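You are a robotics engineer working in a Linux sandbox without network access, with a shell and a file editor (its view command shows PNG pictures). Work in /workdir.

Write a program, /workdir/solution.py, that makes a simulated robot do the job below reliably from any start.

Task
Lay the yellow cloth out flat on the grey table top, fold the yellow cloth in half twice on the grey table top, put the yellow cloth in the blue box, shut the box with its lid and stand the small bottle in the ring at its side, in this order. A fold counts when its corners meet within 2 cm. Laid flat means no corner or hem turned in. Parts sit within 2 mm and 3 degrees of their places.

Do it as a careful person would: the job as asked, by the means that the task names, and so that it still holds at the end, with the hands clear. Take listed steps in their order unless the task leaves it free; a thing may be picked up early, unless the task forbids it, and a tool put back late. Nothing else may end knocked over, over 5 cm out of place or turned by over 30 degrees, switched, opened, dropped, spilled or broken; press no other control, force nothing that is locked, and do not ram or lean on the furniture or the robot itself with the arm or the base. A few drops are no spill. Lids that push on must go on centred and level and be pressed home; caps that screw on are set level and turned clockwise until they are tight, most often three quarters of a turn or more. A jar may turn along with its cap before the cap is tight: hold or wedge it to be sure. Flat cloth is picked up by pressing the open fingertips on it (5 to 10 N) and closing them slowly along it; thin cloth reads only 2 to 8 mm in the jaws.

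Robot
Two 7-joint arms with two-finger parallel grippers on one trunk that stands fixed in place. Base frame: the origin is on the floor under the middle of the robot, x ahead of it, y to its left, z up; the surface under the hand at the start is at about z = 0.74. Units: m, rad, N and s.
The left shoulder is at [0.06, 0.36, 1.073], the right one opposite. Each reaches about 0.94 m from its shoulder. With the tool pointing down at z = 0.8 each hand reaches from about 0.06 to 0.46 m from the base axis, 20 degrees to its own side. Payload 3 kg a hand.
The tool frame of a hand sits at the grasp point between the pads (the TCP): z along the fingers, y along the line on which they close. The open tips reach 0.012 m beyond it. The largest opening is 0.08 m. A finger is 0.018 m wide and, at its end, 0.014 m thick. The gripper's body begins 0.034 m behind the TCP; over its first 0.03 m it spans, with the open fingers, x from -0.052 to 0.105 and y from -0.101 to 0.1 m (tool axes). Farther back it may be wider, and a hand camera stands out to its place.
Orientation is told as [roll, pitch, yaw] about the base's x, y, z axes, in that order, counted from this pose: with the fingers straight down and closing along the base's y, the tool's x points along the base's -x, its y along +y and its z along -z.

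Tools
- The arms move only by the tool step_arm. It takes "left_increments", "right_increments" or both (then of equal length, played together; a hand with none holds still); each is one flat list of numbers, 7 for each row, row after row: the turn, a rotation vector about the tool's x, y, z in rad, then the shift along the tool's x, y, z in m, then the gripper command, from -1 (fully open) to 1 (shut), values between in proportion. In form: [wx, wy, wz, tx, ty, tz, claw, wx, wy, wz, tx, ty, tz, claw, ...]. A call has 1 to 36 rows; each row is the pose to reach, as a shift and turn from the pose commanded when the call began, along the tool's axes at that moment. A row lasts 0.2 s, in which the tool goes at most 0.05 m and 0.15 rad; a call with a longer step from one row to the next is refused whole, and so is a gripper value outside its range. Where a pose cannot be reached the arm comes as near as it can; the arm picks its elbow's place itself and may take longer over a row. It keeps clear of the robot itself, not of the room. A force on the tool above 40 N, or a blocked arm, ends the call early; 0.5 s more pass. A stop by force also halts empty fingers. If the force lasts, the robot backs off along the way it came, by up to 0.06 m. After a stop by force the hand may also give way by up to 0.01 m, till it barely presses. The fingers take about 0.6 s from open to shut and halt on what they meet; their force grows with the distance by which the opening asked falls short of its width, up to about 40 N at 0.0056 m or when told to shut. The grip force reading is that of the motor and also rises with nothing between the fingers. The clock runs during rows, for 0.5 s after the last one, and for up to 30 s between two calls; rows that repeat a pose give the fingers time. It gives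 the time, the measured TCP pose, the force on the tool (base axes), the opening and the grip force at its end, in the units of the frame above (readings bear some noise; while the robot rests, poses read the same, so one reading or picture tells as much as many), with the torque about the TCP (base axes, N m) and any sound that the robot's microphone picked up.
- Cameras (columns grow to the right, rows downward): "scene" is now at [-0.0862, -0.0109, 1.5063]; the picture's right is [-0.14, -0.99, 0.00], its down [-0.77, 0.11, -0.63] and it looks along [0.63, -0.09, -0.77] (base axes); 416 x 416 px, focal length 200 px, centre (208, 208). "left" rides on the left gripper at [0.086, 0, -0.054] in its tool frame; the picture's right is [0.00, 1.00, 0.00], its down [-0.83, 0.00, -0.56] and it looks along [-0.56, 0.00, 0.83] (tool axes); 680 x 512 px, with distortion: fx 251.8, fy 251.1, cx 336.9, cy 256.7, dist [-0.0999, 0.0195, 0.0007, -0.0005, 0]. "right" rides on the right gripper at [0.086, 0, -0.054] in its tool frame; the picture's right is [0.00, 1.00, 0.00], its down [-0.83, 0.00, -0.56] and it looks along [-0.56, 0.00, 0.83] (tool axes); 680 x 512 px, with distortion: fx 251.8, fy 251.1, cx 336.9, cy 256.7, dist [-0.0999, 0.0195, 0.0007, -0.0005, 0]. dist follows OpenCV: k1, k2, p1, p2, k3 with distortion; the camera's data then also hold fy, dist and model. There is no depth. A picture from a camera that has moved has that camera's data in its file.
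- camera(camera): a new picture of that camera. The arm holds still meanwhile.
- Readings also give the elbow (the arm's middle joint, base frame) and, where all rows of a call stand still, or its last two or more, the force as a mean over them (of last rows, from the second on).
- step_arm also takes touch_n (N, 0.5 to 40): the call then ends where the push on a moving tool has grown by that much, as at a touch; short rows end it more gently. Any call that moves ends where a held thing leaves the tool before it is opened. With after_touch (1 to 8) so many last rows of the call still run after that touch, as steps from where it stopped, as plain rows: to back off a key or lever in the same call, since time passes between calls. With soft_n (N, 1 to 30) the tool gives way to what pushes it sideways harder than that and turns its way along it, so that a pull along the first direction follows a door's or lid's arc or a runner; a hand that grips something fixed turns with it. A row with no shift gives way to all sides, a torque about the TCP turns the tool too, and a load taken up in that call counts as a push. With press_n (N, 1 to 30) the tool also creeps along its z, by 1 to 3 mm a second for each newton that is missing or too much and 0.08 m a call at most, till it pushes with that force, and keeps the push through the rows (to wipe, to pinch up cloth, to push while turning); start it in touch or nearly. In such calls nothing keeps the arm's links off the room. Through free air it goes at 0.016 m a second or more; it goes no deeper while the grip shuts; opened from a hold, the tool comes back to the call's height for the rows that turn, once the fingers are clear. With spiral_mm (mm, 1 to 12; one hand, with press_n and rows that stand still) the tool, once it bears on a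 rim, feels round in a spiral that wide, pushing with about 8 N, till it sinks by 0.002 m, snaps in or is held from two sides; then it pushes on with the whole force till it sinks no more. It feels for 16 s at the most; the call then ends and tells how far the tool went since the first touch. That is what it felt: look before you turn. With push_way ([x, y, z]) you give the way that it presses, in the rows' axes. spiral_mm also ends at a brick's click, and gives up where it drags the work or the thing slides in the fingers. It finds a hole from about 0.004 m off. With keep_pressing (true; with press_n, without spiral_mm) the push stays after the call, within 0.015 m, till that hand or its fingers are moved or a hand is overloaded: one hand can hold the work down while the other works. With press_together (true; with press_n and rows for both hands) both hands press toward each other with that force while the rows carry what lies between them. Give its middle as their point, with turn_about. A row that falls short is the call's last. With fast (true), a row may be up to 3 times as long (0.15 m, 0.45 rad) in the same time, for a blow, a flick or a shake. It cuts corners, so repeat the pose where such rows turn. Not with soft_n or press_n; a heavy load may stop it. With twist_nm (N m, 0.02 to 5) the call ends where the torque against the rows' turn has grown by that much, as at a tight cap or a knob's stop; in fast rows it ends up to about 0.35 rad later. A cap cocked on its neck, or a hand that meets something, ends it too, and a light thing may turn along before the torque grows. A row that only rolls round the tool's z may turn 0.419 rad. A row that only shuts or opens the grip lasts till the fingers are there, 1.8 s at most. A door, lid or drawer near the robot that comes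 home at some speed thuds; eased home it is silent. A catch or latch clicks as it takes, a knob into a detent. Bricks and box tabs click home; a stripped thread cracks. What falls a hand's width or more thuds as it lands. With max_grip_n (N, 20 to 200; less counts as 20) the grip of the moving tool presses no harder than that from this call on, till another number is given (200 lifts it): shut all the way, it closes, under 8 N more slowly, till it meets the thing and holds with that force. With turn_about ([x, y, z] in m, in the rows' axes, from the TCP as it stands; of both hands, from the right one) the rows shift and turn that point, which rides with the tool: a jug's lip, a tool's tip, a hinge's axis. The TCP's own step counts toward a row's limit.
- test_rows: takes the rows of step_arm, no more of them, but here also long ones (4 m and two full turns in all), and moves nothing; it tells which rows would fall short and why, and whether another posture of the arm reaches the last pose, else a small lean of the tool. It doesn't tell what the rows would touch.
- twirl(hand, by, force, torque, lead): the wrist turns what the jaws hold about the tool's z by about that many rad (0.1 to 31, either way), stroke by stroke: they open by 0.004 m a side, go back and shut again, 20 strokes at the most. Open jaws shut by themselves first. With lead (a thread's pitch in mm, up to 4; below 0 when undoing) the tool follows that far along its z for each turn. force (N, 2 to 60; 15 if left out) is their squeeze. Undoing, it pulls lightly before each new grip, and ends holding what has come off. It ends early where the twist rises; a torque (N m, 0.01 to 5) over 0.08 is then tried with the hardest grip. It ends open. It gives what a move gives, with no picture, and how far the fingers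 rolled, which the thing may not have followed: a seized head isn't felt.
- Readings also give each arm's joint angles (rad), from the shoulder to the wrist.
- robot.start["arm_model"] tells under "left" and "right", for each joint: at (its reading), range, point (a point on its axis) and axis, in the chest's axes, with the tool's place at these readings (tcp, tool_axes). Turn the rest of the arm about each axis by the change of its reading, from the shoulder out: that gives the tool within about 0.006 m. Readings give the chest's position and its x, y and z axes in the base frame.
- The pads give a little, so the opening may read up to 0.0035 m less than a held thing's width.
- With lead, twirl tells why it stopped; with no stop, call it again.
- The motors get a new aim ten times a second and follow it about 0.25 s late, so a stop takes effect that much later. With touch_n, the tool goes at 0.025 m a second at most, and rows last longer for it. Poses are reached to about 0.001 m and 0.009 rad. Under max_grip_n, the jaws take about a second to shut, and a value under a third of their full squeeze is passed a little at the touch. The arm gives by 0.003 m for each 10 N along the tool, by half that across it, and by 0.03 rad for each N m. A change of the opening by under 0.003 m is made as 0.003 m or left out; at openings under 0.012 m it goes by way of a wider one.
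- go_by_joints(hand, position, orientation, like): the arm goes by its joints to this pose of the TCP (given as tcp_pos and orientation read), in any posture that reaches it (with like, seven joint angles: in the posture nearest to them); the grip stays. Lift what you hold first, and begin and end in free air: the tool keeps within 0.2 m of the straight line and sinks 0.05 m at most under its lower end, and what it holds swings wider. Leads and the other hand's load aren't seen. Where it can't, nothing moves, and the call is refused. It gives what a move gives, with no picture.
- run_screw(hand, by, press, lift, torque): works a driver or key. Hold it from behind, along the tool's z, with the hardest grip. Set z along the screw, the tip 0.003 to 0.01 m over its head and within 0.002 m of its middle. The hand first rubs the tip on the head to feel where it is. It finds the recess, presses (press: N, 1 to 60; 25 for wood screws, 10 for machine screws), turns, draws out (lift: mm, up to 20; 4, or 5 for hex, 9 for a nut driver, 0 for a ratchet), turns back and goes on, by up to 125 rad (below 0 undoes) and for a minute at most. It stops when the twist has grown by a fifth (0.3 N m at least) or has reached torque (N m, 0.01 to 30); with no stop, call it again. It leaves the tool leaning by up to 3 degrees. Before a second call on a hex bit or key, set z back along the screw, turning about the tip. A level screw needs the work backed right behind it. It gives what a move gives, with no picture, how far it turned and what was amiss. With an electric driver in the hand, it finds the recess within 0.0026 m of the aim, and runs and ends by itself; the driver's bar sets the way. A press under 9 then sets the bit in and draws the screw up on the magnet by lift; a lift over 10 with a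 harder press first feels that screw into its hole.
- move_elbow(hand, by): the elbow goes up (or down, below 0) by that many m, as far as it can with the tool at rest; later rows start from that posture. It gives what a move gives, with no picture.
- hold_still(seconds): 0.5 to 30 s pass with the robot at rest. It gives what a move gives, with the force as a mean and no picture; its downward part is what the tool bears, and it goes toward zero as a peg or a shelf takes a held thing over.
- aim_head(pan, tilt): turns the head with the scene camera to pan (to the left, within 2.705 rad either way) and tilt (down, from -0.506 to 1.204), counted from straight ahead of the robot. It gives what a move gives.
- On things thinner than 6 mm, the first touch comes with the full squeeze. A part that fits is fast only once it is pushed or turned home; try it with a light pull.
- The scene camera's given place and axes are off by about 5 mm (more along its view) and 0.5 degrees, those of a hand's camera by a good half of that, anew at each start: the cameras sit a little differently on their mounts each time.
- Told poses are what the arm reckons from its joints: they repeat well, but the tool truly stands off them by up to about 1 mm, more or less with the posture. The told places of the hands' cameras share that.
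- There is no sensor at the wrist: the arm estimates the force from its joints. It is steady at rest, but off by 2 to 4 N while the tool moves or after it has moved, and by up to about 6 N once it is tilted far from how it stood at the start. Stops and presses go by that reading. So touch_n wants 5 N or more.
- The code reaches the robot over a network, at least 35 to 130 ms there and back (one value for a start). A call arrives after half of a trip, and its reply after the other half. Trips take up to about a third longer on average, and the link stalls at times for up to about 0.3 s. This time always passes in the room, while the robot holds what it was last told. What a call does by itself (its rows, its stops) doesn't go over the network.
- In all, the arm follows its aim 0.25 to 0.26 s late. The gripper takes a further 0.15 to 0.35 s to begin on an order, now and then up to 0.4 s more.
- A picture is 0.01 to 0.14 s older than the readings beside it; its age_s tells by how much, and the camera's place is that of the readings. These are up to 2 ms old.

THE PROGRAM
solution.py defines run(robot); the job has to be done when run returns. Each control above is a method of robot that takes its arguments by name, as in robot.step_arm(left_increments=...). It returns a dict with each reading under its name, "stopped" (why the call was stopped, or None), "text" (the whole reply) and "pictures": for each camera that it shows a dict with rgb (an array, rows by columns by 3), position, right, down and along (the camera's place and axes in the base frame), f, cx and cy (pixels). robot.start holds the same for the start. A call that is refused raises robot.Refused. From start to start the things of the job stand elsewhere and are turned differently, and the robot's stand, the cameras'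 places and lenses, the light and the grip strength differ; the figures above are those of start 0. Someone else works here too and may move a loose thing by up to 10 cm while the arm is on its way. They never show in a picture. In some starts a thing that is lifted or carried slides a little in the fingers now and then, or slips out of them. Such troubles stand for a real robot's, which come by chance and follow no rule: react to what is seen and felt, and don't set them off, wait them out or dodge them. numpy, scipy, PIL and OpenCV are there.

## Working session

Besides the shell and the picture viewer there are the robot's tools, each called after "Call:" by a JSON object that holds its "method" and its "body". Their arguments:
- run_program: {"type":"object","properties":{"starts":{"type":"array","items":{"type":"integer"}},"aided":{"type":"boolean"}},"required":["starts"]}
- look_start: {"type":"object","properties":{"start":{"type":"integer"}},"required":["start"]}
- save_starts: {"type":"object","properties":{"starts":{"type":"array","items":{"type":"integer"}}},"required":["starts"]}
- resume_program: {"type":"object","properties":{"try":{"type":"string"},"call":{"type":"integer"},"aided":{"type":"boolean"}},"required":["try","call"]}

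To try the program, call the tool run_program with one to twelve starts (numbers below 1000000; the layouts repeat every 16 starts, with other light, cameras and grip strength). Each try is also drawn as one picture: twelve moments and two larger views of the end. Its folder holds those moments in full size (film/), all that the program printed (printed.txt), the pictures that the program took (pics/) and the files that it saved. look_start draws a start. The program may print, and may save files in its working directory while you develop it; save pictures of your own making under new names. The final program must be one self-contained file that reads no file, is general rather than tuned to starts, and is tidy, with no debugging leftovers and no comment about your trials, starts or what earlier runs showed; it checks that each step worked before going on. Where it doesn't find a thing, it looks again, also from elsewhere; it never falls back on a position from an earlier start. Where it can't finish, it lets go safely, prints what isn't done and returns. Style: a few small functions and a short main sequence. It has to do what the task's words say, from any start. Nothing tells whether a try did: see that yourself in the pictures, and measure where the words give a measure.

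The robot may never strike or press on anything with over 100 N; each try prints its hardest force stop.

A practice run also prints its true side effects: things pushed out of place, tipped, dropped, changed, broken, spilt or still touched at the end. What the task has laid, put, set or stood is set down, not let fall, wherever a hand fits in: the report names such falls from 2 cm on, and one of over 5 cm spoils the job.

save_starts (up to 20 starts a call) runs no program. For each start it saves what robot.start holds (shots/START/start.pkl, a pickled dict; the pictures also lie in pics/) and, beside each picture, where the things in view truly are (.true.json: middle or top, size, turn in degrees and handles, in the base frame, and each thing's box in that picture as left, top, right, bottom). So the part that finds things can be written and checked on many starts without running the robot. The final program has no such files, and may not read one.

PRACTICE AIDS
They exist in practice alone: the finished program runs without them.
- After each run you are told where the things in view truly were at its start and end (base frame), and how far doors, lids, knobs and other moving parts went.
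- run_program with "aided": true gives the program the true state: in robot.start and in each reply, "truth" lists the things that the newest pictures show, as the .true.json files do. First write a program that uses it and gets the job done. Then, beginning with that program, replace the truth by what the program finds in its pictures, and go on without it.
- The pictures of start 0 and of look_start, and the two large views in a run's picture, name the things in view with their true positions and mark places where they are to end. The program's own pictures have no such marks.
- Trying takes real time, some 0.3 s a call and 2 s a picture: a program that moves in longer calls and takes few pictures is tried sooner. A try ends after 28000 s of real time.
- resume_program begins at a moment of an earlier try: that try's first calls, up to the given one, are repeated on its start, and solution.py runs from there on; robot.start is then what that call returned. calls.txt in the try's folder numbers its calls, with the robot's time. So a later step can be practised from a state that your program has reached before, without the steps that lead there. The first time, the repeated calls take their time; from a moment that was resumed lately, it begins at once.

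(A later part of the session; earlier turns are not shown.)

View /tmp/m.png

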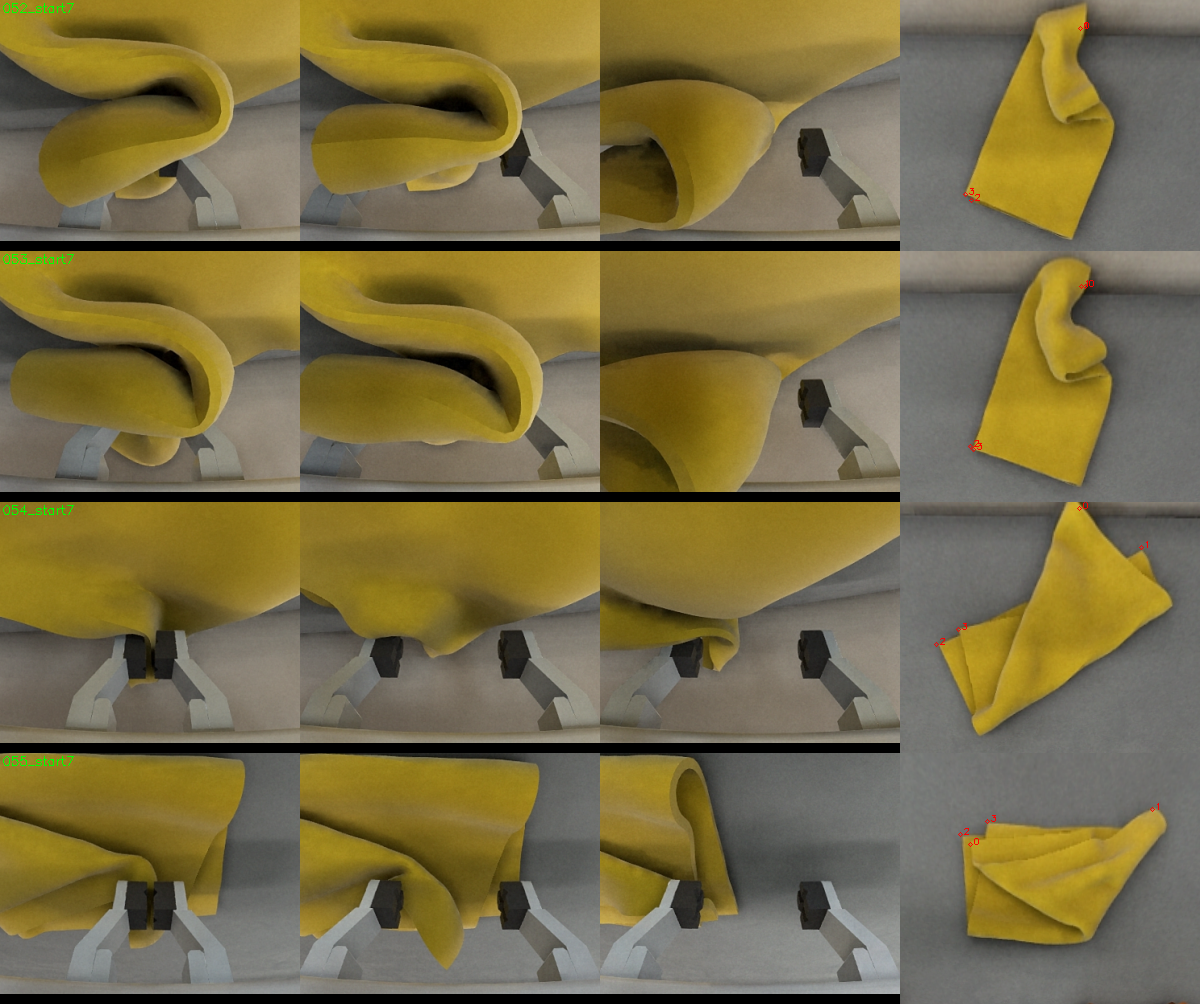

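```bash
cd /workdir && ls && cat build.sh && wc -l src/*.py && cat src/a_core.py
```

```text
build.sh
dev
pics
runs
shots
solution.py
src
start0
#!/bin/bash
cd /workdir; cat src/[a-f]_*.py src/z_debug.py "$@" > solution.py; (cd /tmp; python -c "
import sys; sys.path.insert(0,'/workdir'); import solution")
  202 src/a_core.py
  183 src/b_see.py
   77 src/c_find.py
  298 src/d_cloth.py
  150 src/e_rigid.py
   40 src/f_main.py
   56 src/z_debug.py
 1006 total
"""Lay the yellow cloth flat, fold it twice, box it, shut the box and stand the bottle in the ring.

A pose is [x, y, z, yaw, lean about x, lean about y], with the jaws' gap as an optional seventh number.
"""
from contextlib import suppress

import cv2
import numpy as np
from scipy.optimize import least_squares
from scipy.spatial.transform import Rotation

PI = np.pi
SIDE = {"left": 1, "right": -1}
OTHER = {"left": "right", "right": "left"}
DOWN = np.diag([-1.0, 1.0, -1.0])
TABLE = 0.74
CLOTH, LAYER = 0.272, 0.0044
ROOM, GAP = 0.375, 0.03
BOX, BOX_RIM = 0.186, 0.785
LID_ON_TABLE, LID_ON_BOX, KNOB_Z, KNOB = 0.749, 0.788, 0.767, 0.028
RING_PLACE, RING_RADIUS, RING_RIM = np.array([0.111, -0.055]), 0.0197, 0.771
CAP_Z, CAP_IN_RING, BOTTLE = 0.818, 0.822, 0.029
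DICE = np.random.default_rng(0)


class Failed(Exception):
    """A step did not work out."""


class Slipped(Failed):
    """The fingers lost what they held."""


# ---------------------------------------------------------------- geometry

def wrap(angle, period=2 * PI):
    return (angle + period / 2) % period - period / 2


def unit(angle):
    return np.array([np.cos(angle), np.sin(angle)])


def bearing(vector):
    return np.arctan2(vector[1], vector[0])


def norm(vectors):
    return np.linalg.norm(vectors, axis=-1)


def axes(pose):
    lean, yaw = Rotation.from_rotvec([pose[4], pose[5], 0]), Rotation.from_euler("z", pose[3])
    return (lean * yaw).as_matrix() @ DOWN


def outward(hand, xy):
    """The level vector from a hand's shoulder to a point."""
    return np.asarray(xy[:2]) - [0.06, 0.36 * SIDE[hand]]


def lean_needed(hand, xy, z):
    """How far the tool has to tilt away from the shoulder to reach a point, or toward it to keep the elbow in front."""
    t = np.arange(-15, 51) / 50
    out = norm(outward(hand, xy)) - 0.21 * np.sin(t) - 0.088 * np.cos(t)
    up = z - 1.073 + 0.21 * np.cos(t) - 0.088 * np.sin(t)
    return t[np.argmin(np.maximum(np.hypot(out, up), 0.705) - np.minimum(out, 0.36) + abs(t) / 1000)]


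def aim(hand, xy, z, yaw, gap=None, lean=None, toward=None):
    """The pose at a point, its fingers tilted toward a bearing (by default as the reach demands)."""
    lean = lean_needed(hand, xy, z) if lean is None else lean
    toward = bearing(outward(hand, xy)) if toward is None else toward
    return np.r_[xy[:2], z, yaw, lean * unit(toward - PI / 2), [] if gap is None else gap]


def in_range(hand, xy, yaw):
    """The equal of a yaw that the wrist can turn to."""
    mid = bearing(outward(hand, xy)) - SIDE[hand] * PI / 4
    return mid + wrap(yaw - mid)


def parked(hand):
    return aim(hand, [0.55, 0.42 * SIDE[hand]], 1.05, 0, 0.08)


def raised(pose, height):
    return np.r_[pose[:2], pose[2] + height, pose[3:]]


def spun(vectors, angle):
    return vectors @ np.array([unit(angle), unit(angle + PI / 2)])


def pose_of(place, frame, near):
    """The pose of a tool frame, with the yaw that lies nearest to a given one."""
    turn = Rotation.from_matrix(frame @ DOWN)
    up = turn.apply([0, 0, 1])
    lean = np.array([-up[1], up[0], 0]) / np.sinc(np.arccos(min(up[2], 1)) / PI)
    yaw = (Rotation.from_rotvec(-lean) * turn).as_rotvec()[2]
    return np.r_[place, near + wrap(yaw - near), lean[:2]]


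# ---------------------------------------------------------------- the arms

class Rig:
    def __init__(self, robot):
        self.robot = robot
        self.state = dict(robot.start)
        self.gap = {h: 0.0 if self.state[h + "_grip_force"] > 3 else self.width(h) for h in SIDE}
        self.mount = np.zeros(6)

    def call(self, control, **arguments):
        try:
            self.state.update(getattr(self.robot, control)(**arguments))
        except self.robot.Refused as why:
            raise Failed(f"{control} was refused: {why}") from why

    def width(self, hand):
        return self.state[hand + "_grip_width"]

    def pose(self, hand):
        place = self.state[hand + "_tcp_pos"]
        frame = Rotation.from_euler("xyz", self.state[hand + "_orientation"]).as_matrix() @ DOWN
        return pose_of(place, frame, bearing(outward(hand, place)) + SIDE[hand] * self.state[hand + "_joint angles"][6])

    def holds(self, hand):
        return self.gap[hand] == 0 and self.width(hand) > 0.0012

    def rows(self, hand, path):
        here = self.pose(hand)
        back = axes(here).T
        return [float(v) for p in path for v in
                (*Rotation.from_matrix(back @ axes(p)).as_rotvec(), *(back @ (p[:3] - here[:3])), 1 - p[6] / 0.04)]

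    def play(self, paths, **options):
        """Play rows of poses with gaps. Returns whether a touch ended them; any other early end is a failure."""
        count = len(next(iter(paths.values())))
        for part in np.array_split(np.arange(count), -(-count // 36)):
            rows = {h + "_increments": self.rows(h, [path[i] for i in part]) for h, path in paths.items()}
            self.call("step_arm", **rows, **options)
            self.gap.update({h: path[part[-1]][6] for h, path in paths.items()})
            stopped = self.state["stopped"]
            if stopped and "left the tool" in stopped:
                raise Slipped("what was held left the fingers")
            if stopped and "touch_n" in options:
                return True
            if stopped:
                raise Failed(stopped.split(";")[0])
            if "press_n" not in options and max(norm(self.pose(h)[:3] - paths[h][part[-1]][:3]) for h in paths) > 0.025:
                raise Failed("an arm fell short of its aim")
        return False

    def move(self, goals, step=0.04, hold=0, **options):
        """Move each hand in straight legs through its list of poses, the hands in step."""
        at = {h: np.r_[self.pose(h), self.gap[h]] for h in goals}
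        paths = {h: [] for h in goals}
        for leg in zip(*goals.values()):
            to = {h: np.r_[p, at[h][len(p):]] for h, p in zip(goals, leg)}
            count = max(max(norm((to[h] - at[h])[:3]) / step, norm((to[h] - at[h])[3:6]) / 0.125) for h in goals)
            for h in goals:
                paths[h] += list(np.linspace(at[h], to[h], int(count + 1.98))[1:])
            at = to
        return self.play({h: path + [at[h]] * (hold if path else 1) for h, path in paths.items()}, **options)

    def go(self, hand, *poses, **options):
        return self.move({hand: poses}, **options)

    def jaws(self, hands, gap, rows=1, hold=3, **options):
        steps = {h: [*np.linspace(self.gap[h], gap, rows + 1)[1:], *[gap] * hold] for h in hands}
        return self.play({h: [np.r_[self.pose(h), g] for g in steps[h]] for h in hands}, **options)

    def untwist(self, hand):
        """Bring the elbow back above the line from the shoulder to the hand, the tool staying where it is."""
        pose, like = self.pose(hand), np.array(self.state[hand + "_joint angles"])
        if abs(like[2]) > 0.35:
            like[[0, 2, 4]] = -SIDE[hand] * bearing(outward(hand, pose)), 0, 0
            like[6] = SIDE[hand] * (pose[3] - bearing(outward(hand, pose)))
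            with suppress(Failed):
                self.call("go_by_joints", hand=hand, position=pose[:3].tolist(), like=like.tolist(),
                          orientation=self.state[hand + "_orientation"])

    def travel(self, goals):
        """Take empty hands to their poses at a height that clears the things on the table; an idle hand makes room."""
        def high(pose):
            return raised(pose, max(0, 0.9 - pose[2]))
        for hand in set(SIDE) - set(goals):
            if SIDE[hand] * self.pose(hand)[1] < min(0.37, 0.33 + SIDE[hand] * goals[OTHER[hand]][1]):
                goals = {**goals, hand: parked(hand)}
        if any(self.pose(h)[2] < 0.89 for h in goals):
            self.move({h: [high(self.pose(h))] for h in goals})
        for hand in goals:
            self.untwist(hand)
        self.move({h: [high(pose), pose] for h, pose in goals.items()}, step=0.048)

    def park(self, *hands):
        self.travel({h: parked(h) for h in hands})

    def picture(self, camera):
        pic = self.robot.camera(camera=camera)["pictures"][camera]
        pic = {**pic, **{key: np.array(pic[key], float) for key in ("position", "right", "down", "along")}}
        return remounted(pic, self.mount) if camera == "right" else pic
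```

```bash
cd /workdir && cat src/d_cloth.py
```

```text
# ---------------------------------------------------------------- the cloth

class Cloth:
    """The cloth's outline as seen from above."""

    def __init__(self, plan):
        self.plan, self.outline = plan, plan.outlines(plan.yellow)[0]
        self.depth = plan.depth(plan.filled(self.outline))
        self.room = plan.depth(~cv2.morphologyEx((plan.blue | plan.orange).astype(np.uint8), cv2.MORPH_OPEN, np.ones((7, 7))).astype(bool))
        hull = cv2.convexHull(self.outline.astype(np.float32))
        self.tips = cv2.approxPolyDP(hull, 0.006, True)[:, 0].astype(float)
        self.frame = cv2.boxPoints(cv2.minAreaRect(hull)).astype(float)
        self.centre = self.frame.mean(0)

    def corner(self, way):
        return self.outline[np.argmax(self.outline @ way)]

    def sides(self):
        """The two sides of the enclosing rectangle as vectors: the one ahead and the one to the left."""
        sides = self.frame - np.roll(self.frame, 1, 0)
        return np.array([max(sides, key=lambda side: side[axis] / norm(side)) for axis in (0, 1)])

    def creases(self, margin):
        """The area of sharp changes of shade more than a margin inside the outline."""
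        shade = np.log(cv2.GaussianBlur(self.plan.rgb[..., :2].sum(2, dtype=np.float32), (0, 0), 2) + 9)
        return np.sum((norm(np.dstack(np.gradient(shade))) > 0.018) & (self.depth > margin)) * self.plan.cell ** 2

    def measures(self, ahead, across, under, over, blunt):
        """Whether it is a rectangle of these sides, give or take, whose corners are all there."""
        excess = norm(self.sides()) - [ahead, across]
        gaps = norm(self.outline[:, None] - self.frame).min(0)
        log("measures", norm(self.sides()), gaps, round(area(self.outline), 4), round(self.creases(0.01) * 1e6), round(self.creases(0.018) * 1e6))
        return excess.min() > -under and excess.max() < over and gaps.max() < blunt and self.creases(blunt) < 0.00015

    def walled_in(self):
        return self.plan.blue[abs(norm(self.plan.xy - self.centre) - 0.09) < 0.01].mean() > 0.3

    def point(self, tip):
        """The angle that the cloth fills at a tip, and the way the tip points."""
        around = norm(self.plan.xy - tip) < 0.04
        inside = self.plan.xy[around & (self.depth > 0)]
        return 2 * PI * len(inside) / around.sum(), bearing(tip - inside.mean(0))

    def spot(self, tip, closing, inset):
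        """The place nearest to a tip at which both fingertips stand on the cloth."""
        xy = self.plan.xy[self.depth > inset + 0.008]
        xy = xy[np.min([self.plan.at(self.depth, xy + s * GAP / 2 * unit(closing)) for s in (-1, 1)], 0) > inset]
        if not len(xy):
            raise Failed("the cloth offers no place to pinch")
        return xy[norm(xy - tip).argmin()]


def hand_for(xy):
    return "left" if xy[1] > 0.1 else "right"


def view_cloth(rig, xy, z=TABLE + 0.004):
    """Look down on the cloth, starting where it is expected."""
    for _ in range(4):
        hand = hand_for(xy)
        out = outward(hand, xy - [0.06, 0])
        rig.travel({hand: aim(hand, xy - [0.06, 0] + out * (np.clip(norm(out), 0.47, 0.76) / norm(out) - 1), 1.05, 0, 0.08, lean=0)})
        plan = Plan(rig.picture(hand), z, xy, 0.34, 0.001)
        seen = see_cloth(plan)
        if seen is not None and norm(seen - xy) < 0.1:
            return Cloth(plan)
        xy = search(rig, "cloth", see_cloth, z) if seen is None else seen
    raise Failed("the cloth cannot be seen well")


def pinch(rig, poses, gap=GAP, layers=1):
    """Press the open fingertips on the cloth and close them along it. Returns how many layers each hand holds."""
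    rig.travel({h: np.r_[p[:2], 0.82, p[3:6], gap] for h, p in poses.items()})
    rig.move({h: [np.r_[p[:2], 0.757 + 0.003 * layers, p[3:6]]] for h, p in poses.items()}, step=0.004, touch_n=10)
    rig.jaws(poses, gap, hold=6, press_n=9)
    try:
        rig.jaws(poses, 0, rows=3, hold=1, press_n=9, max_grip_n=40)
    except Slipped:
        rig.jaws(poses, 0, hold=2, press_n=9)
    rig.move({h: [raised(rig.pose(h), 0.015)] for h in poses}, step=0.015)
    if not all(map(rig.holds, poses)):
        raise Failed("the pinch caught no cloth")
    return max(round(rig.width(h) / LAYER) for h in poses)


def unpinch(rig, hands, gap=0.045):
    rig.jaws(hands, gap, hold=2)
    rig.move({h: [raised(rig.pose(h), 0.06)] for h in hands}, step=0.03)


def hanging_length(rig, camera, top):
    """How much cloth hangs below the fingertips."""
    pic = rig.picture(camera)
    facing, into_space = swung(pic, top, (pic["position"] - top) * [1, 1, 0])
    plan = Plan(facing, top[2], top, 0.42, 0.003)
    plan.yellow &= norm((into_space(plan.xy) - top)[..., :2]) < 0.22
    if see_cloth(plan) is None:
        raise Failed("no cloth hangs from the fingers")
    return np.clip(top[2] - 0.015 - into_space(plan.outlines(plan.yellow)[0])[:, 2].min(), 0.1, 0.36)


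def drape(length):
    """How far on and how high the held end goes while hanging cloth is laid down without sliding."""
    laid = length * np.array([0.05, 0.15, 0.3, 0.48, 0.65, 0.83, 1])
    bend = 0.45 * laid
    height = np.hypot(bend, length - laid) - bend
    return np.c_[np.r_[0, laid + bend * np.arccosh(1 + height / bend)], TABLE + 0.02 + np.r_[length - 0.005, height]]


def best_tip(cloth):
    """The hand and pose that pinch the tip most like a free corner, with a little chance in the choice."""
    def merit(tip):
        room = cloth.plan.at(cloth.room, tip)
        return -abs(cloth.point(tip)[0] - 1.3) + DICE.normal(0, 0.15) - 40 * max(0, 0.04 - room) - 10 * max(0, lean(tip))
    def lean(xy):
        return lean_needed(hand_for(xy), xy, TABLE + 0.016)
    tip = max(cloth.tips, key=merit)
    hand, way = hand_for(tip), cloth.point(tip)[1]
    upright, ahead = -0.25 < lean(tip) <= 0, bearing(outward(hand, tip))
    yaw = ahead + wrap(way - PI / 2 - ahead, PI) if upright else ahead
    xy = cloth.spot(tip, yaw + PI / 2, DICE.uniform(0.01, 0.016))
    return hand, aim(hand, xy, TABLE + 0.016, yaw, lean=0 if upright else lean(xy)), way


def drag_out(rig, cloth, near):
    """Hang the cloth from one tip and draw it out across the free part of the table."""
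    hand, pose, way = best_tip(cloth)
    other, side, x = OTHER[hand], SIDE[hand], near + 0.1
    rig.travel({other: aim(other, [0.62, -0.38 * side], 1.0, side * PI / 2, 0.08, lean=0.95, toward=side * PI / 2)})
    layers = pinch(rig, {hand: pose})
    yaw = 0 if side * np.sin(way - pose[3]) < 0 else -side * PI
    rig.go(hand, aim(hand, pose, 0.95, pose[3]), aim(hand, pose + [0.05, 0, 0, 0, 0, 0], 1.15, pose[3]),
           aim(hand, [x, 0.3 * side], 1.22, yaw), hold=3)
    length = hanging_length(rig, other, rig.pose(hand)[:3])
    log("DRAG", hand, layers, round(length, 3), pose, way)
    path = drape(length) - [length, 0]
    path = np.vstack([path[0] + [-0.09, 0.025], path[:-1] - [0.04, 0], [0, 0.775]])
    rig.go(hand, *(aim(hand, [x, -side * (0.1 + on)], z, yaw) for on, z in path), step=0.025)
    unpinch(rig, [hand])


def best_edge(cloth, near):
    """The flaw of the stretch most like a whole side, the poses that pinch its ends, and whether the cloth lies beyond."""
    def usable(hand, pose):
        fingers = pose[:2] + np.outer([-1, 1], unit(pose[3] + PI / 2)) * (GAP / 2 + 0.007)
        return norm(outward(hand, pose)) < 0.785 and pose[0] > near and cloth.plan.at(cloth.room, fingers).min() > 0.013
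    found = [(np.inf, None, False)]
    for left in cloth.tips:
        for right in cloth.tips:
            along = bearing(left - right)
            if abs(along - PI / 2) > 0.9 or not 0.2 < norm(left - right) < 0.305:
                continue
            poses = {h: aim(h, cloth.spot(tip, along + PI / 2, 0.009), TABLE, along - PI * (h == "left"), lean=0)
                     for h, tip in (("left", left), ("right", right))}
            if norm(poses["left"][:2] - poses["right"][:2]) > 0.17 and all(usable(*item) for item in poses.items()):
                beyond = np.mean((cloth.plan.xy[cloth.depth > 0] - right) @ unit(along - PI / 2) > 0)
                flaw = abs(norm(left - right) - CLOTH) / 0.03 + min(beyond, 1 - beyond) / 0.06
                flaw += sum(max(0, abs(cloth.point(tip)[0] - PI / 2) - 0.15) for tip in (left, right)) / 0.6
                found.append((flaw + DICE.uniform(0, 0.3), poses, beyond > 0.5))
    return min(found, key=lambda edge: edge[0])


def carry_spread(rig, places, wider=0.0, **options):
    """Move both hands side by side through places given as x, z and perhaps a forward lean."""
    span = norm((rig.pose("left") - rig.pose("right"))[:2]) + wider
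    return rig.move({h: [aim(h, [x, SIDE[h] * span / 2], z, -SIDE[h] * PI / 2, None, *lean, toward=0)
                         for x, z, *lean in places] for h in SIDE}, **options)


def hang_spread(rig, poses, near):
    """Lift the cloth by two pinches and stretch it between the hands. Returns how many layers they hold."""
    layers = pinch(rig, poses)
    carry_spread(rig, [(near + 0.08, 0.87), (near + 0.08, 1.1)], step=0.03)
    taut = carry_spread(rig, [(near + 0.08, 1.1)], wider=0.05, step=0.004, touch_n=6)
    carry_spread(rig, [(near + 0.08, 1.1)], wider=-0.006, hold=2)
    log("SPREAD", layers, taut, round(norm(poses["left"][:2] - poses["right"][:2]), 3), round(norm((rig.pose("left") - rig.pose("right"))[:2]), 3))
    return layers


def lay_away(rig, near):
    """Lay the hanging cloth down away from the robot, which leaves its lower end in front."""
    path = drape(hanging_length(rig, "scene", np.array([near + 0.08, 0, 1.1])))
    carry_spread(rig, [(near + 0.01, path[0, 1] + 0.02)], hold=2)
    carry_spread(rig, [(near + min(0.045 + on, 0.24), max(z, 0.78)) for on, z in path], step=0.025)
    unpinch(rig, SIDE)


def lay_flat(rig, near):
    """Lay the cloth that hangs by a whole side toward the robot and smooth out the pinched ridges."""
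    far, path = near + ROOM - 0.08, drape(0.232)
    carry_spread(rig, [(far + 0.015, path[0, 1] + 0.03, 0.8)], hold=3)
    carry_spread(rig, [(far - on, z, max(0, 0.75 - 5.5 * on)) for on, z in path], step=0.025)
    rig.jaws(SIDE, 0, hold=2, press_n=5)
    rig.move({h: [np.r_[rig.pose(h) - [0.013, 0, 0, 0, 0, 0], GAP]] for h in SIDE}, step=0.003, hold=2, press_n=5)
    rig.move({h: [raised(rig.pose(h), 0.06)] for h in SIDE}, step=0.03)


def unfold(rig, cloth, near, dragged):
    """One move toward a flat cloth. Returns whether the move was a drag."""
    flaw, poses, beyond = best_edge(cloth, near)
    fairly_open = area(cloth.outline) > 0.6 * CLOTH ** 2
    log("EDGE", round(flaw, 2), beyond, fairly_open)
    if flaw > 4.5 or not (fairly_open or dragged):
        drag_out(rig, cloth, near)
        return True
    if hang_spread(rig, poses, near) == 1 and flaw < 1.2 and fairly_open and beyond:
        lay_flat(rig, near)
    else:
        lay_away(rig, near)
    return False


def fold(rig, cloth, way, holds, layers):
    """Fold along a way. Each hand holds the edge some distance inward of a corner and takes it to the corner ahead."""
    def poses(corners, *places):
        return {h: [aim(h, corners[h] + holds[h] + on * way, z, in_range(h, corners[h], bearing(holds[h]))) for on, z in places]
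                for h in holds}
    outer = {h: -hold / norm(hold) for h, hold in holds.items()}
    start = {h: cloth.corner(outer[h] - way) for h in holds}
    gap, inset, end, z = {1: (0.029, 0.019, -0.052, 0.772), 2: (0.035, 0.026, -0.053, 0.779)}[layers]
    if pinch(rig, {h: path[0] for h, path in poses(start, (inset, TABLE + 0.016)).items()}, gap, layers) < layers:
        raise Failed("the pinch did not take all layers of the edge")
    rig.move(poses(start, (inset, 0.81), (inset - 0.04, 0.862), (inset + 0.025, 0.85)), step=0.022)
    goal = {h: Cloth(Plan(rig.picture(h), TABLE + 0.004 * layers, start[h] + 0.14 * way, 0.2, 0.001)).corner(outer[h] + way)
            for h in holds}
    log("FOLD", start, goal)
    if max(norm(goal[h] - start[h] - 0.16 * way) for h in holds) > 0.07:
        raise Failed("the far corners are not where they should be")
    rig.move(poses(goal, (end - 0.015, 0.812), (end, z)), step=0.02)
    rig.jaws(holds, 0.045, hold=2)
    rig.move(poses(goal, (end + 0.04, z + 0.002), (end + 0.04, z + 0.05)), step=0.02)


def lift_folded(rig, cloth):
    """Pinch the middle of the folded cloth along its last fold, so that it springs back flat when let go."""
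    pose = aim("right", cloth.centre, TABLE + 0.025, bearing(cloth.sides()[1]))
    return pinch(rig, {"right": pose}, 0.07, layers=4)


def carry_folded(rig, xy, yaw):
    here = rig.pose("right")
    way = (here, here[3]), ([0.64, -0.38], (here[3] + yaw) / 2), (xy, yaw)
    rig.go("right", *(aim("right", at, 0.9, turn) for at, turn in way), step=0.035, hold=1)


def set_folded(rig):
    here = rig.pose("right")
    rig.go("right", np.r_[here[:2], 0.83, here[3:]])
    rig.go("right", np.r_[here[:2], 0.775, here[3:]], step=0.005, touch_n=8)
    unpinch(rig, ["right"], 0.07)


def into_box(rig, cloth, box):
    if lift_folded(rig, cloth) < 4:
        set_folded(rig)
        raise Failed("the pinch did not take all layers")
    carry_folded(rig, box, wrap(box[3], PI / 2))
    seen, _, share = fit_square([rig.picture("right")], box, [])
    log("hover", seen - box, share)
    if share < 0.2 or norm(seen[:2] - box[:2]) > 0.006:
        carry_folded(rig, cloth.centre, bearing(cloth.sides()[1]))
    set_folded(rig)


def out_of_box(rig, cloth, near):
    lift_folded(rig, cloth)
    carry_folded(rig, [near + 0.1, -0.1], 0)
    set_folded(rig)


def box_cloth(rig, known):
    """Look at the cloth and make the move that its shape calls for. Returns whether it lies twice folded in the box."""
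    folds, near = known["folds"], known["near"]
    cloth = view_cloth(rig, known["cloth"], TABLE + (0.004, 0.01, 0.018)[folds])
    log("ROUND", folds, rig.state["clock"])
    known["cloth"], (ahead, left) = cloth.centre, cloth.sides() / norm(cloth.sides())[:, None]
    twice = folds == 2 and cloth.measures(CLOTH / 2, CLOTH / 2, 0.01, 0.025, 0.03)
    if abs(spun(cloth.centre - known["box"][:2], -known["box"][3])).max() < BOX / 2 and cloth.walled_in():
        if twice:
            return True
        known["folds"] = 0
        out_of_box(rig, cloth, near)
    elif twice:
        known["box"] = find_box(rig)
        into_box(rig, cloth, known["box"])
    elif folds and cloth.measures(CLOTH / 2, CLOTH, 0, 0.022, 0.018):
        known["folds"] = 2
        fold(rig, cloth, left, {"right": -0.055 * ahead}, 2)
    elif cloth.measures(CLOTH, CLOTH, 0.002, 0.016, 0.013):
        known["folds"] = 1
        fold(rig, cloth, ahead, {h: -0.014 * SIDE[h] * left for h in SIDE}, 1)
    else:
        known["folds"] = 0
        known["dragged"] = unfold(rig, cloth, near, known["dragged"])
    known["cloth"] = np.mean([rig.pose(h)[:2] for h in SIDE if rig.pose(h)[2] < 0.9], 0)
    return False
```

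```bash
cd /workdir && cat src/b_see.py src/c_find.py
```

```text
# ---------------------------------------------------------------- seeing

def project(pic, points):
    offset = points - pic["position"]
    depth = np.maximum(offset @ pic["along"], 1e-3)
    x, y = offset @ pic["right"] / depth, offset @ pic["down"] / depth
    k1, k2, p1, p2, k3 = pic.get("dist", np.zeros(5))
    r2 = x * x + y * y
    bulge = 1 + r2 * (k1 + r2 * (k2 + r2 * k3))
    u = pic["f"] * (x * bulge + 2 * p1 * x * y + p2 * (r2 + 2 * x * x)) + pic["cx"]
    v = pic.get("fy", pic["f"]) * (y * bulge + p1 * (r2 + 2 * y * y) + 2 * p2 * x * y) + pic["cy"]
    return np.where(r2 < 4, [u, v], -100).astype(np.float32)


def camera_axes(pic):
    return np.array([pic["right"], pic["down"], pic["along"]])


def remounted(pic, mount):
    """A picture whose camera is shifted and turned a little along its own axes."""
    frame = camera_axes(pic)
    right, down, along = Rotation.from_rotvec(mount[3:]).as_matrix().T @ frame
    return {**pic, "position": pic["position"] + mount[:3] @ frame, "right": right, "down": down, "along": along}


def swung(pic, point, normal):
    """A picture whose camera is swung about a point so that a plane's normal is up, and the way back into space."""
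    turn = Rotation.align_vectors([[0, 0, 1]], [normal])[0]
    pic = {**pic, **{key: turn.apply(pic[key]) for key in ("right", "down", "along")},
           "position": point + turn.apply(pic["position"] - point)}
    return pic, lambda xy: point + (xy - point[:2]) @ turn.as_matrix()[:2]


class Plan:
    """A picture redrawn as a map of the level plane at height z, with a mask for each colour."""

    def __init__(self, pic, z, centre=(0.61, -0.175), half=(0.39, 0.775), cell=0.002):
        self.pic, self.z, self.cell = pic, z, cell
        self.origin = np.asarray(centre[:2]) - half
        count = (2 * np.broadcast_to(half, 2) / cell).astype(int)
        self.xy = self.origin + cell * np.dstack(np.meshgrid(*map(np.arange, count)))
        u, v = project(pic, np.dstack([self.xy, np.full(count[::-1], z)]))
        self.rgb = cv2.remap(cv2.GaussianBlur(pic["rgb"], (0, 0), 0.7), u, v, cv2.INTER_LINEAR)
        hue, colour, light = cv2.split(cv2.cvtColor(self.rgb.astype(np.float32), cv2.COLOR_RGB2HSV))
        self.seen = (u > 2) & (v > 2) & (u < pic["rgb"].shape[1] - 3) & (v < pic["rgb"].shape[0] - 3)
        self.above_fingers = self.seen & (v < pic["cy"] + 0.31 * pic["f"])
        vivid = self.seen & (colour > 0.42) & (light > 18)
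        self.yellow = vivid & (hue > 34) & (hue < 75) & (colour > 0.5)
        self.orange = vivid & (hue > 10) & (hue < 34) & (colour > 0.55)
        self.red = vivid & ((hue < 9) | (hue > 335))
        self.blue = vivid & (hue > 200) & (hue < 245)

    def outlines(self, mask, holes=False):
        """The outlines of a mask's patches, or of the holes in them, the largest first."""
        found, family = cv2.findContours(mask.astype(np.uint8), cv2.RETR_CCOMP, cv2.CHAIN_APPROX_NONE)
        found = [c[:, 0] for i, c in enumerate(found) if (family[0, i, 3] >= 0) == holes and len(c) > 8]
        return sorted((self.origin + self.cell * c for c in found), key=area, reverse=True)

    def cells(self, xy):
        return np.round((np.asarray(xy)[..., :2] - self.origin) / self.cell).astype(np.int32)

    def at(self, mask, xy):
        column, row = np.moveaxis(np.clip(self.cells(xy), 0, np.array(mask.shape[::-1]) - 1), -1, 0)
        return mask[row, column]

    def filled(self, *outlines):
        return cv2.fillPoly(np.zeros(self.seen.shape, np.uint8), [self.cells(o) for o in outlines], 1)

    def depth(self, mask):
        """How far each cell lies inside a mask."""
        return cv2.distanceTransform(np.pad(mask.astype(np.uint8), 1), cv2.DIST_L2, 5)[1:-1, 1:-1] * self.cell


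def area(outline):
    return cv2.contourArea(outline.astype(np.float32))


def middle(outline):
    m = cv2.moments((outline - outline[0]).astype(np.float32) * 1000)
    return outline[0] + np.array([m["m10"], m["m01"]]) / max(m["m00"], 1e-6) / 1000


def see_cloth(plan):
    patches = plan.outlines(plan.yellow)
    return middle(patches[0]) if patches and area(patches[0]) > 0.003 else None


def see_laundry(plan):
    """The farthest point of the orange laundry in front of the robot."""
    patches = [patch for patch in plan.outlines(plan.orange & (abs(plan.xy[..., 1]) < 0.35)) if area(patch) > 0.01]
    return max(np.vstack(patches), key=lambda xy: xy[0]) if patches else None


def see_knob(plan):
    for hole in plan.outlines(plan.blue, holes=True):
        inside = plan.filled(hole) > 0
        width = min(cv2.minAreaRect(hole.astype(np.float32))[1])
        if 0.022 < width < 0.046 and area(hole) < 0.0024 and plan.yellow[inside].mean() < 0.2:
            return middle(hole)
    return None


def see_cap(plan):
    for patch in plan.outlines(plan.red):
        around = norm(plan.xy - middle(patch)) < 0.025
        if 0.00015 < area(patch) < 0.0015 and plan.orange[around].mean() < 0.1:
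            return middle(patch)
    return None


def see_box(plan):
    """The middle of the open box: the widest blue patch that has no knob."""
    depth = plan.depth(plan.filled(*plan.outlines(plan.blue | plan.yellow))) * (plan.depth(~plan.blue) < 0.1)
    knob = see_knob(plan)
    if knob is not None:
        depth[norm(plan.xy - knob) < 0.14] = 0
    for _ in range(4):
        spot = plan.xy.reshape(-1, 2)[depth.argmax()]
        around = norm(plan.xy - spot)
        if depth.max() > 0.06 and plan.blue[abs(around - 0.085) < 0.005].mean() > 0.4:
            return spot
        depth[around < 0.1] = 0
    return None


def blue_edge(pic, z, centre):
    """Points on the edge of the blue patch around a point, as rays along the camera's axes."""
    plan = Plan(pic, z, centre, 0.17, 0.0006)
    edge = np.vstack([o for o in plan.outlines(plan.blue) if area(o) > 0.002] or [np.zeros((0, 2))])[::3]
    edge = edge[plan.at(plan.depth(plan.seen), edge) > 0.002]
    if len(edge) < 100:
        raise Failed("the blue edges are not in view")
    return edge, (np.c_[edge, np.full(len(edge), z)] - pic["position"]) @ camera_axes(pic).T


def fit_square(pics, guess, free):
    """Fit the box's rim or the lid's plate to the blue edges.

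    The twelve numbers are the square's pose and the camera's mounting error; free lists those to fit
    besides x, y and yaw. A guess without a yaw counts as rough. Also gives the share of the edge that was seen.
    """
    edges, rays = zip(*(blue_edge(pic, guess[2], guess) for pic in pics))
    numbers = np.r_[guess, np.zeros(12 - len(guess))]
    stages = [(0.002, [0, 1, 3, *free]), (0.0006, [0, 1, 3, *free])]
    if len(guess) == 3:
        steps = np.vstack([edge[6:] - edge[:-6] for edge in edges])
        numbers[3] = np.angle(np.exp(4j * bearing(steps.T)).sum()) / 4
        stages.insert(0, (0.008, [0, 1, 3]))

    def misfit(values, which, scale):
        numbers[which] = values
        frame, hits = axes(numbers) @ DOWN, []
        for pic, ray in zip(pics, rays):
            pic = remounted(pic, numbers[6:])
            eye = (pic["position"] - numbers[:3]) @ frame
            ray = ray @ camera_axes(pic) @ frame
            hits.append(eye[:2] - ray[:, :2] * eye[2] / ray[:, 2:])
        off = (abs(np.vstack(hits)).max(1) - BOX / 2) / scale
        return np.r_[scale * np.sign(off) * np.sqrt(np.log1p(off ** 2)), numbers[6:] * [0.3, 0.3, 0.3, 0.2, 0.2, 0.2]]

    for scale, which in stages:
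        left_over = misfit(least_squares(misfit, numbers[which], args=(which, scale), x_scale=0.01).x, which, scale)
    return numbers[:6], numbers[6:], (abs(left_over) < 0.00085).sum() * 0.0018 / (4 * BOX * len(pics))


def fit_ring(pics, box):
    """The middle of the ring, on whichever side of the box it is."""
    plans = [Plan(pic, RING_RIM, box, 0.17, 0.0005) for pic in pics]
    probes = RING_PLACE + 0.013 * unit(np.linspace(-1.5, 1, 9)).T
    yaw = max(box[3] + np.arange(4) * PI / 2, key=lambda a: sum(p.at(p.blue, box[:2] + spun(probes, a)).sum() for p in plans))
    guess, arc = box[:2] + spun(RING_PLACE, yaw), []
    for plan in plans:
        edge = plan.outlines(plan.blue)[0] - guess
        away = guess - plan.pic["position"][:2]
        arc += list(edge[(abs(norm(edge) - RING_RADIUS) < 0.005) & (edge @ away > 0) & (edge @ unit(yaw) > -0.003)])
    if len(arc) < 60:
        raise Failed("the ring is not in view")

    def misfit(shift):
        return np.r_[norm(np.array(arc) - shift) - RING_RADIUS, shift]
    return guess + least_squares(misfit, [0, 0], loss="cauchy", f_scale=0.001, x_scale=0.01).x


# ---------------------------------------------------------------- finding things

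STATIONS = [("right", 0.57, -0.55), ("right", 0.62, -0.15), ("right", 0.45, -0.68), ("right", 0.68, -0.68),
            ("right", 0.48, -0.3), ("left", 0.5, 0.3), ("left", 0.62, 0.08)]


def search(rig, name, see, z, stations=STATIONS):
    """Look over the table from one place after another until a thing is seen."""
    for hand, *xy in stations:
        rig.travel({hand: aim(hand, xy, 1.12, 0, 0.08, lean=0.25, toward=PI)})
        spot = see(Plan(rig.picture(hand), z))
        if spot is not None:
            return spot
    raise Failed(f"the {name} is nowhere to be seen")


def look_closely(rig, see, point, half=0.15):
    """The right camera's place, and where it sees a thing on the plane that faces it through a point."""
    pic = rig.picture("right")
    facing, into_space = swung(pic, point, pic["position"] - point)
    spot = see(Plan(facing, point[2], point, half, 0.0006))
    if spot is None:
        raise Failed("the thing is no longer where it was seen")
    return pic["position"], into_space(spot)


def locate(rig, see, point, grip_at):
    """A thing's place in space, from two views on either side above the pose that would grip it."""
    total, weighted, rays = np.zeros((3, 3)), np.zeros(3), []
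    for shift in (-0.05, 0.05):
        pose = grip_at(point + [0, 0, 0.12])
        pose[:3] += shift * axes(pose)[:, 1]
        rig.travel({"right": pose})
        eye, point = look_closely(rig, see, point)
        across = np.eye(3) - np.outer(point - eye, point - eye) / norm(point - eye) ** 2
        total, weighted, rays = total + across, weighted + across @ eye, rays + [(eye, across)]
    point = np.linalg.solve(total, weighted)
    if max(norm(across @ (point - eye)) for eye, across in rays) > 0.003 or not TABLE < point[2] < 0.88:
        raise Failed("two views of the thing disagree")
    return point


def find(rig, name, see, z, grip_at):
    return locate(rig, see, np.r_[search(rig, name, see, z), z], grip_at)


def measure_box(rig, xy, z):
    """The box's pose and its ring's middle from three views, which also calibrate the right camera."""
    for _ in range(2):
        pics, start = [], bearing(outward("right", xy))
        for turn, height in ((2.2, 0.19), (0.8, 0.14), (-0.6, 0.19)):
            rig.travel({"right": aim("right", xy, z + height, start + turn, 0.08)})
            pics.append(rig.picture("right"))
        box, mount, share = fit_square(pics, np.r_[xy[:2], z], range(6, 12))
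        log("box", box, mount, share)
        if share > 0.6 and norm(box[:2] - xy[:2]) < 0.03 and abs(mount[:3]).max() < 0.012:
            rig.mount = rig.mount + mount
            return box, fit_ring([remounted(pic, mount) for pic in pics], box)
        xy = box[:2]
    raise Failed("the box's outline is unclear")


def find_box(rig):
    return measure_box(rig, search(rig, "box", see_box, BOX_RIM), BOX_RIM)[0]


def survey(rig, known):
    """Find where the free part of the table begins, where the box stands and where the cloth lies."""
    rig.call("aim_head", pan=0, tilt=0.75)
    rig.park(*SIDE)
    known["near"] = search(rig, "laundry", see_laundry, 0.775, STATIONS[::-1])[0]
    known["box"] = find_box(rig)
    known.update(cloth=search(rig, "cloth", see_cloth, TABLE), folds=0, dragged=False)
    log("near", known["near"])
    return True
```

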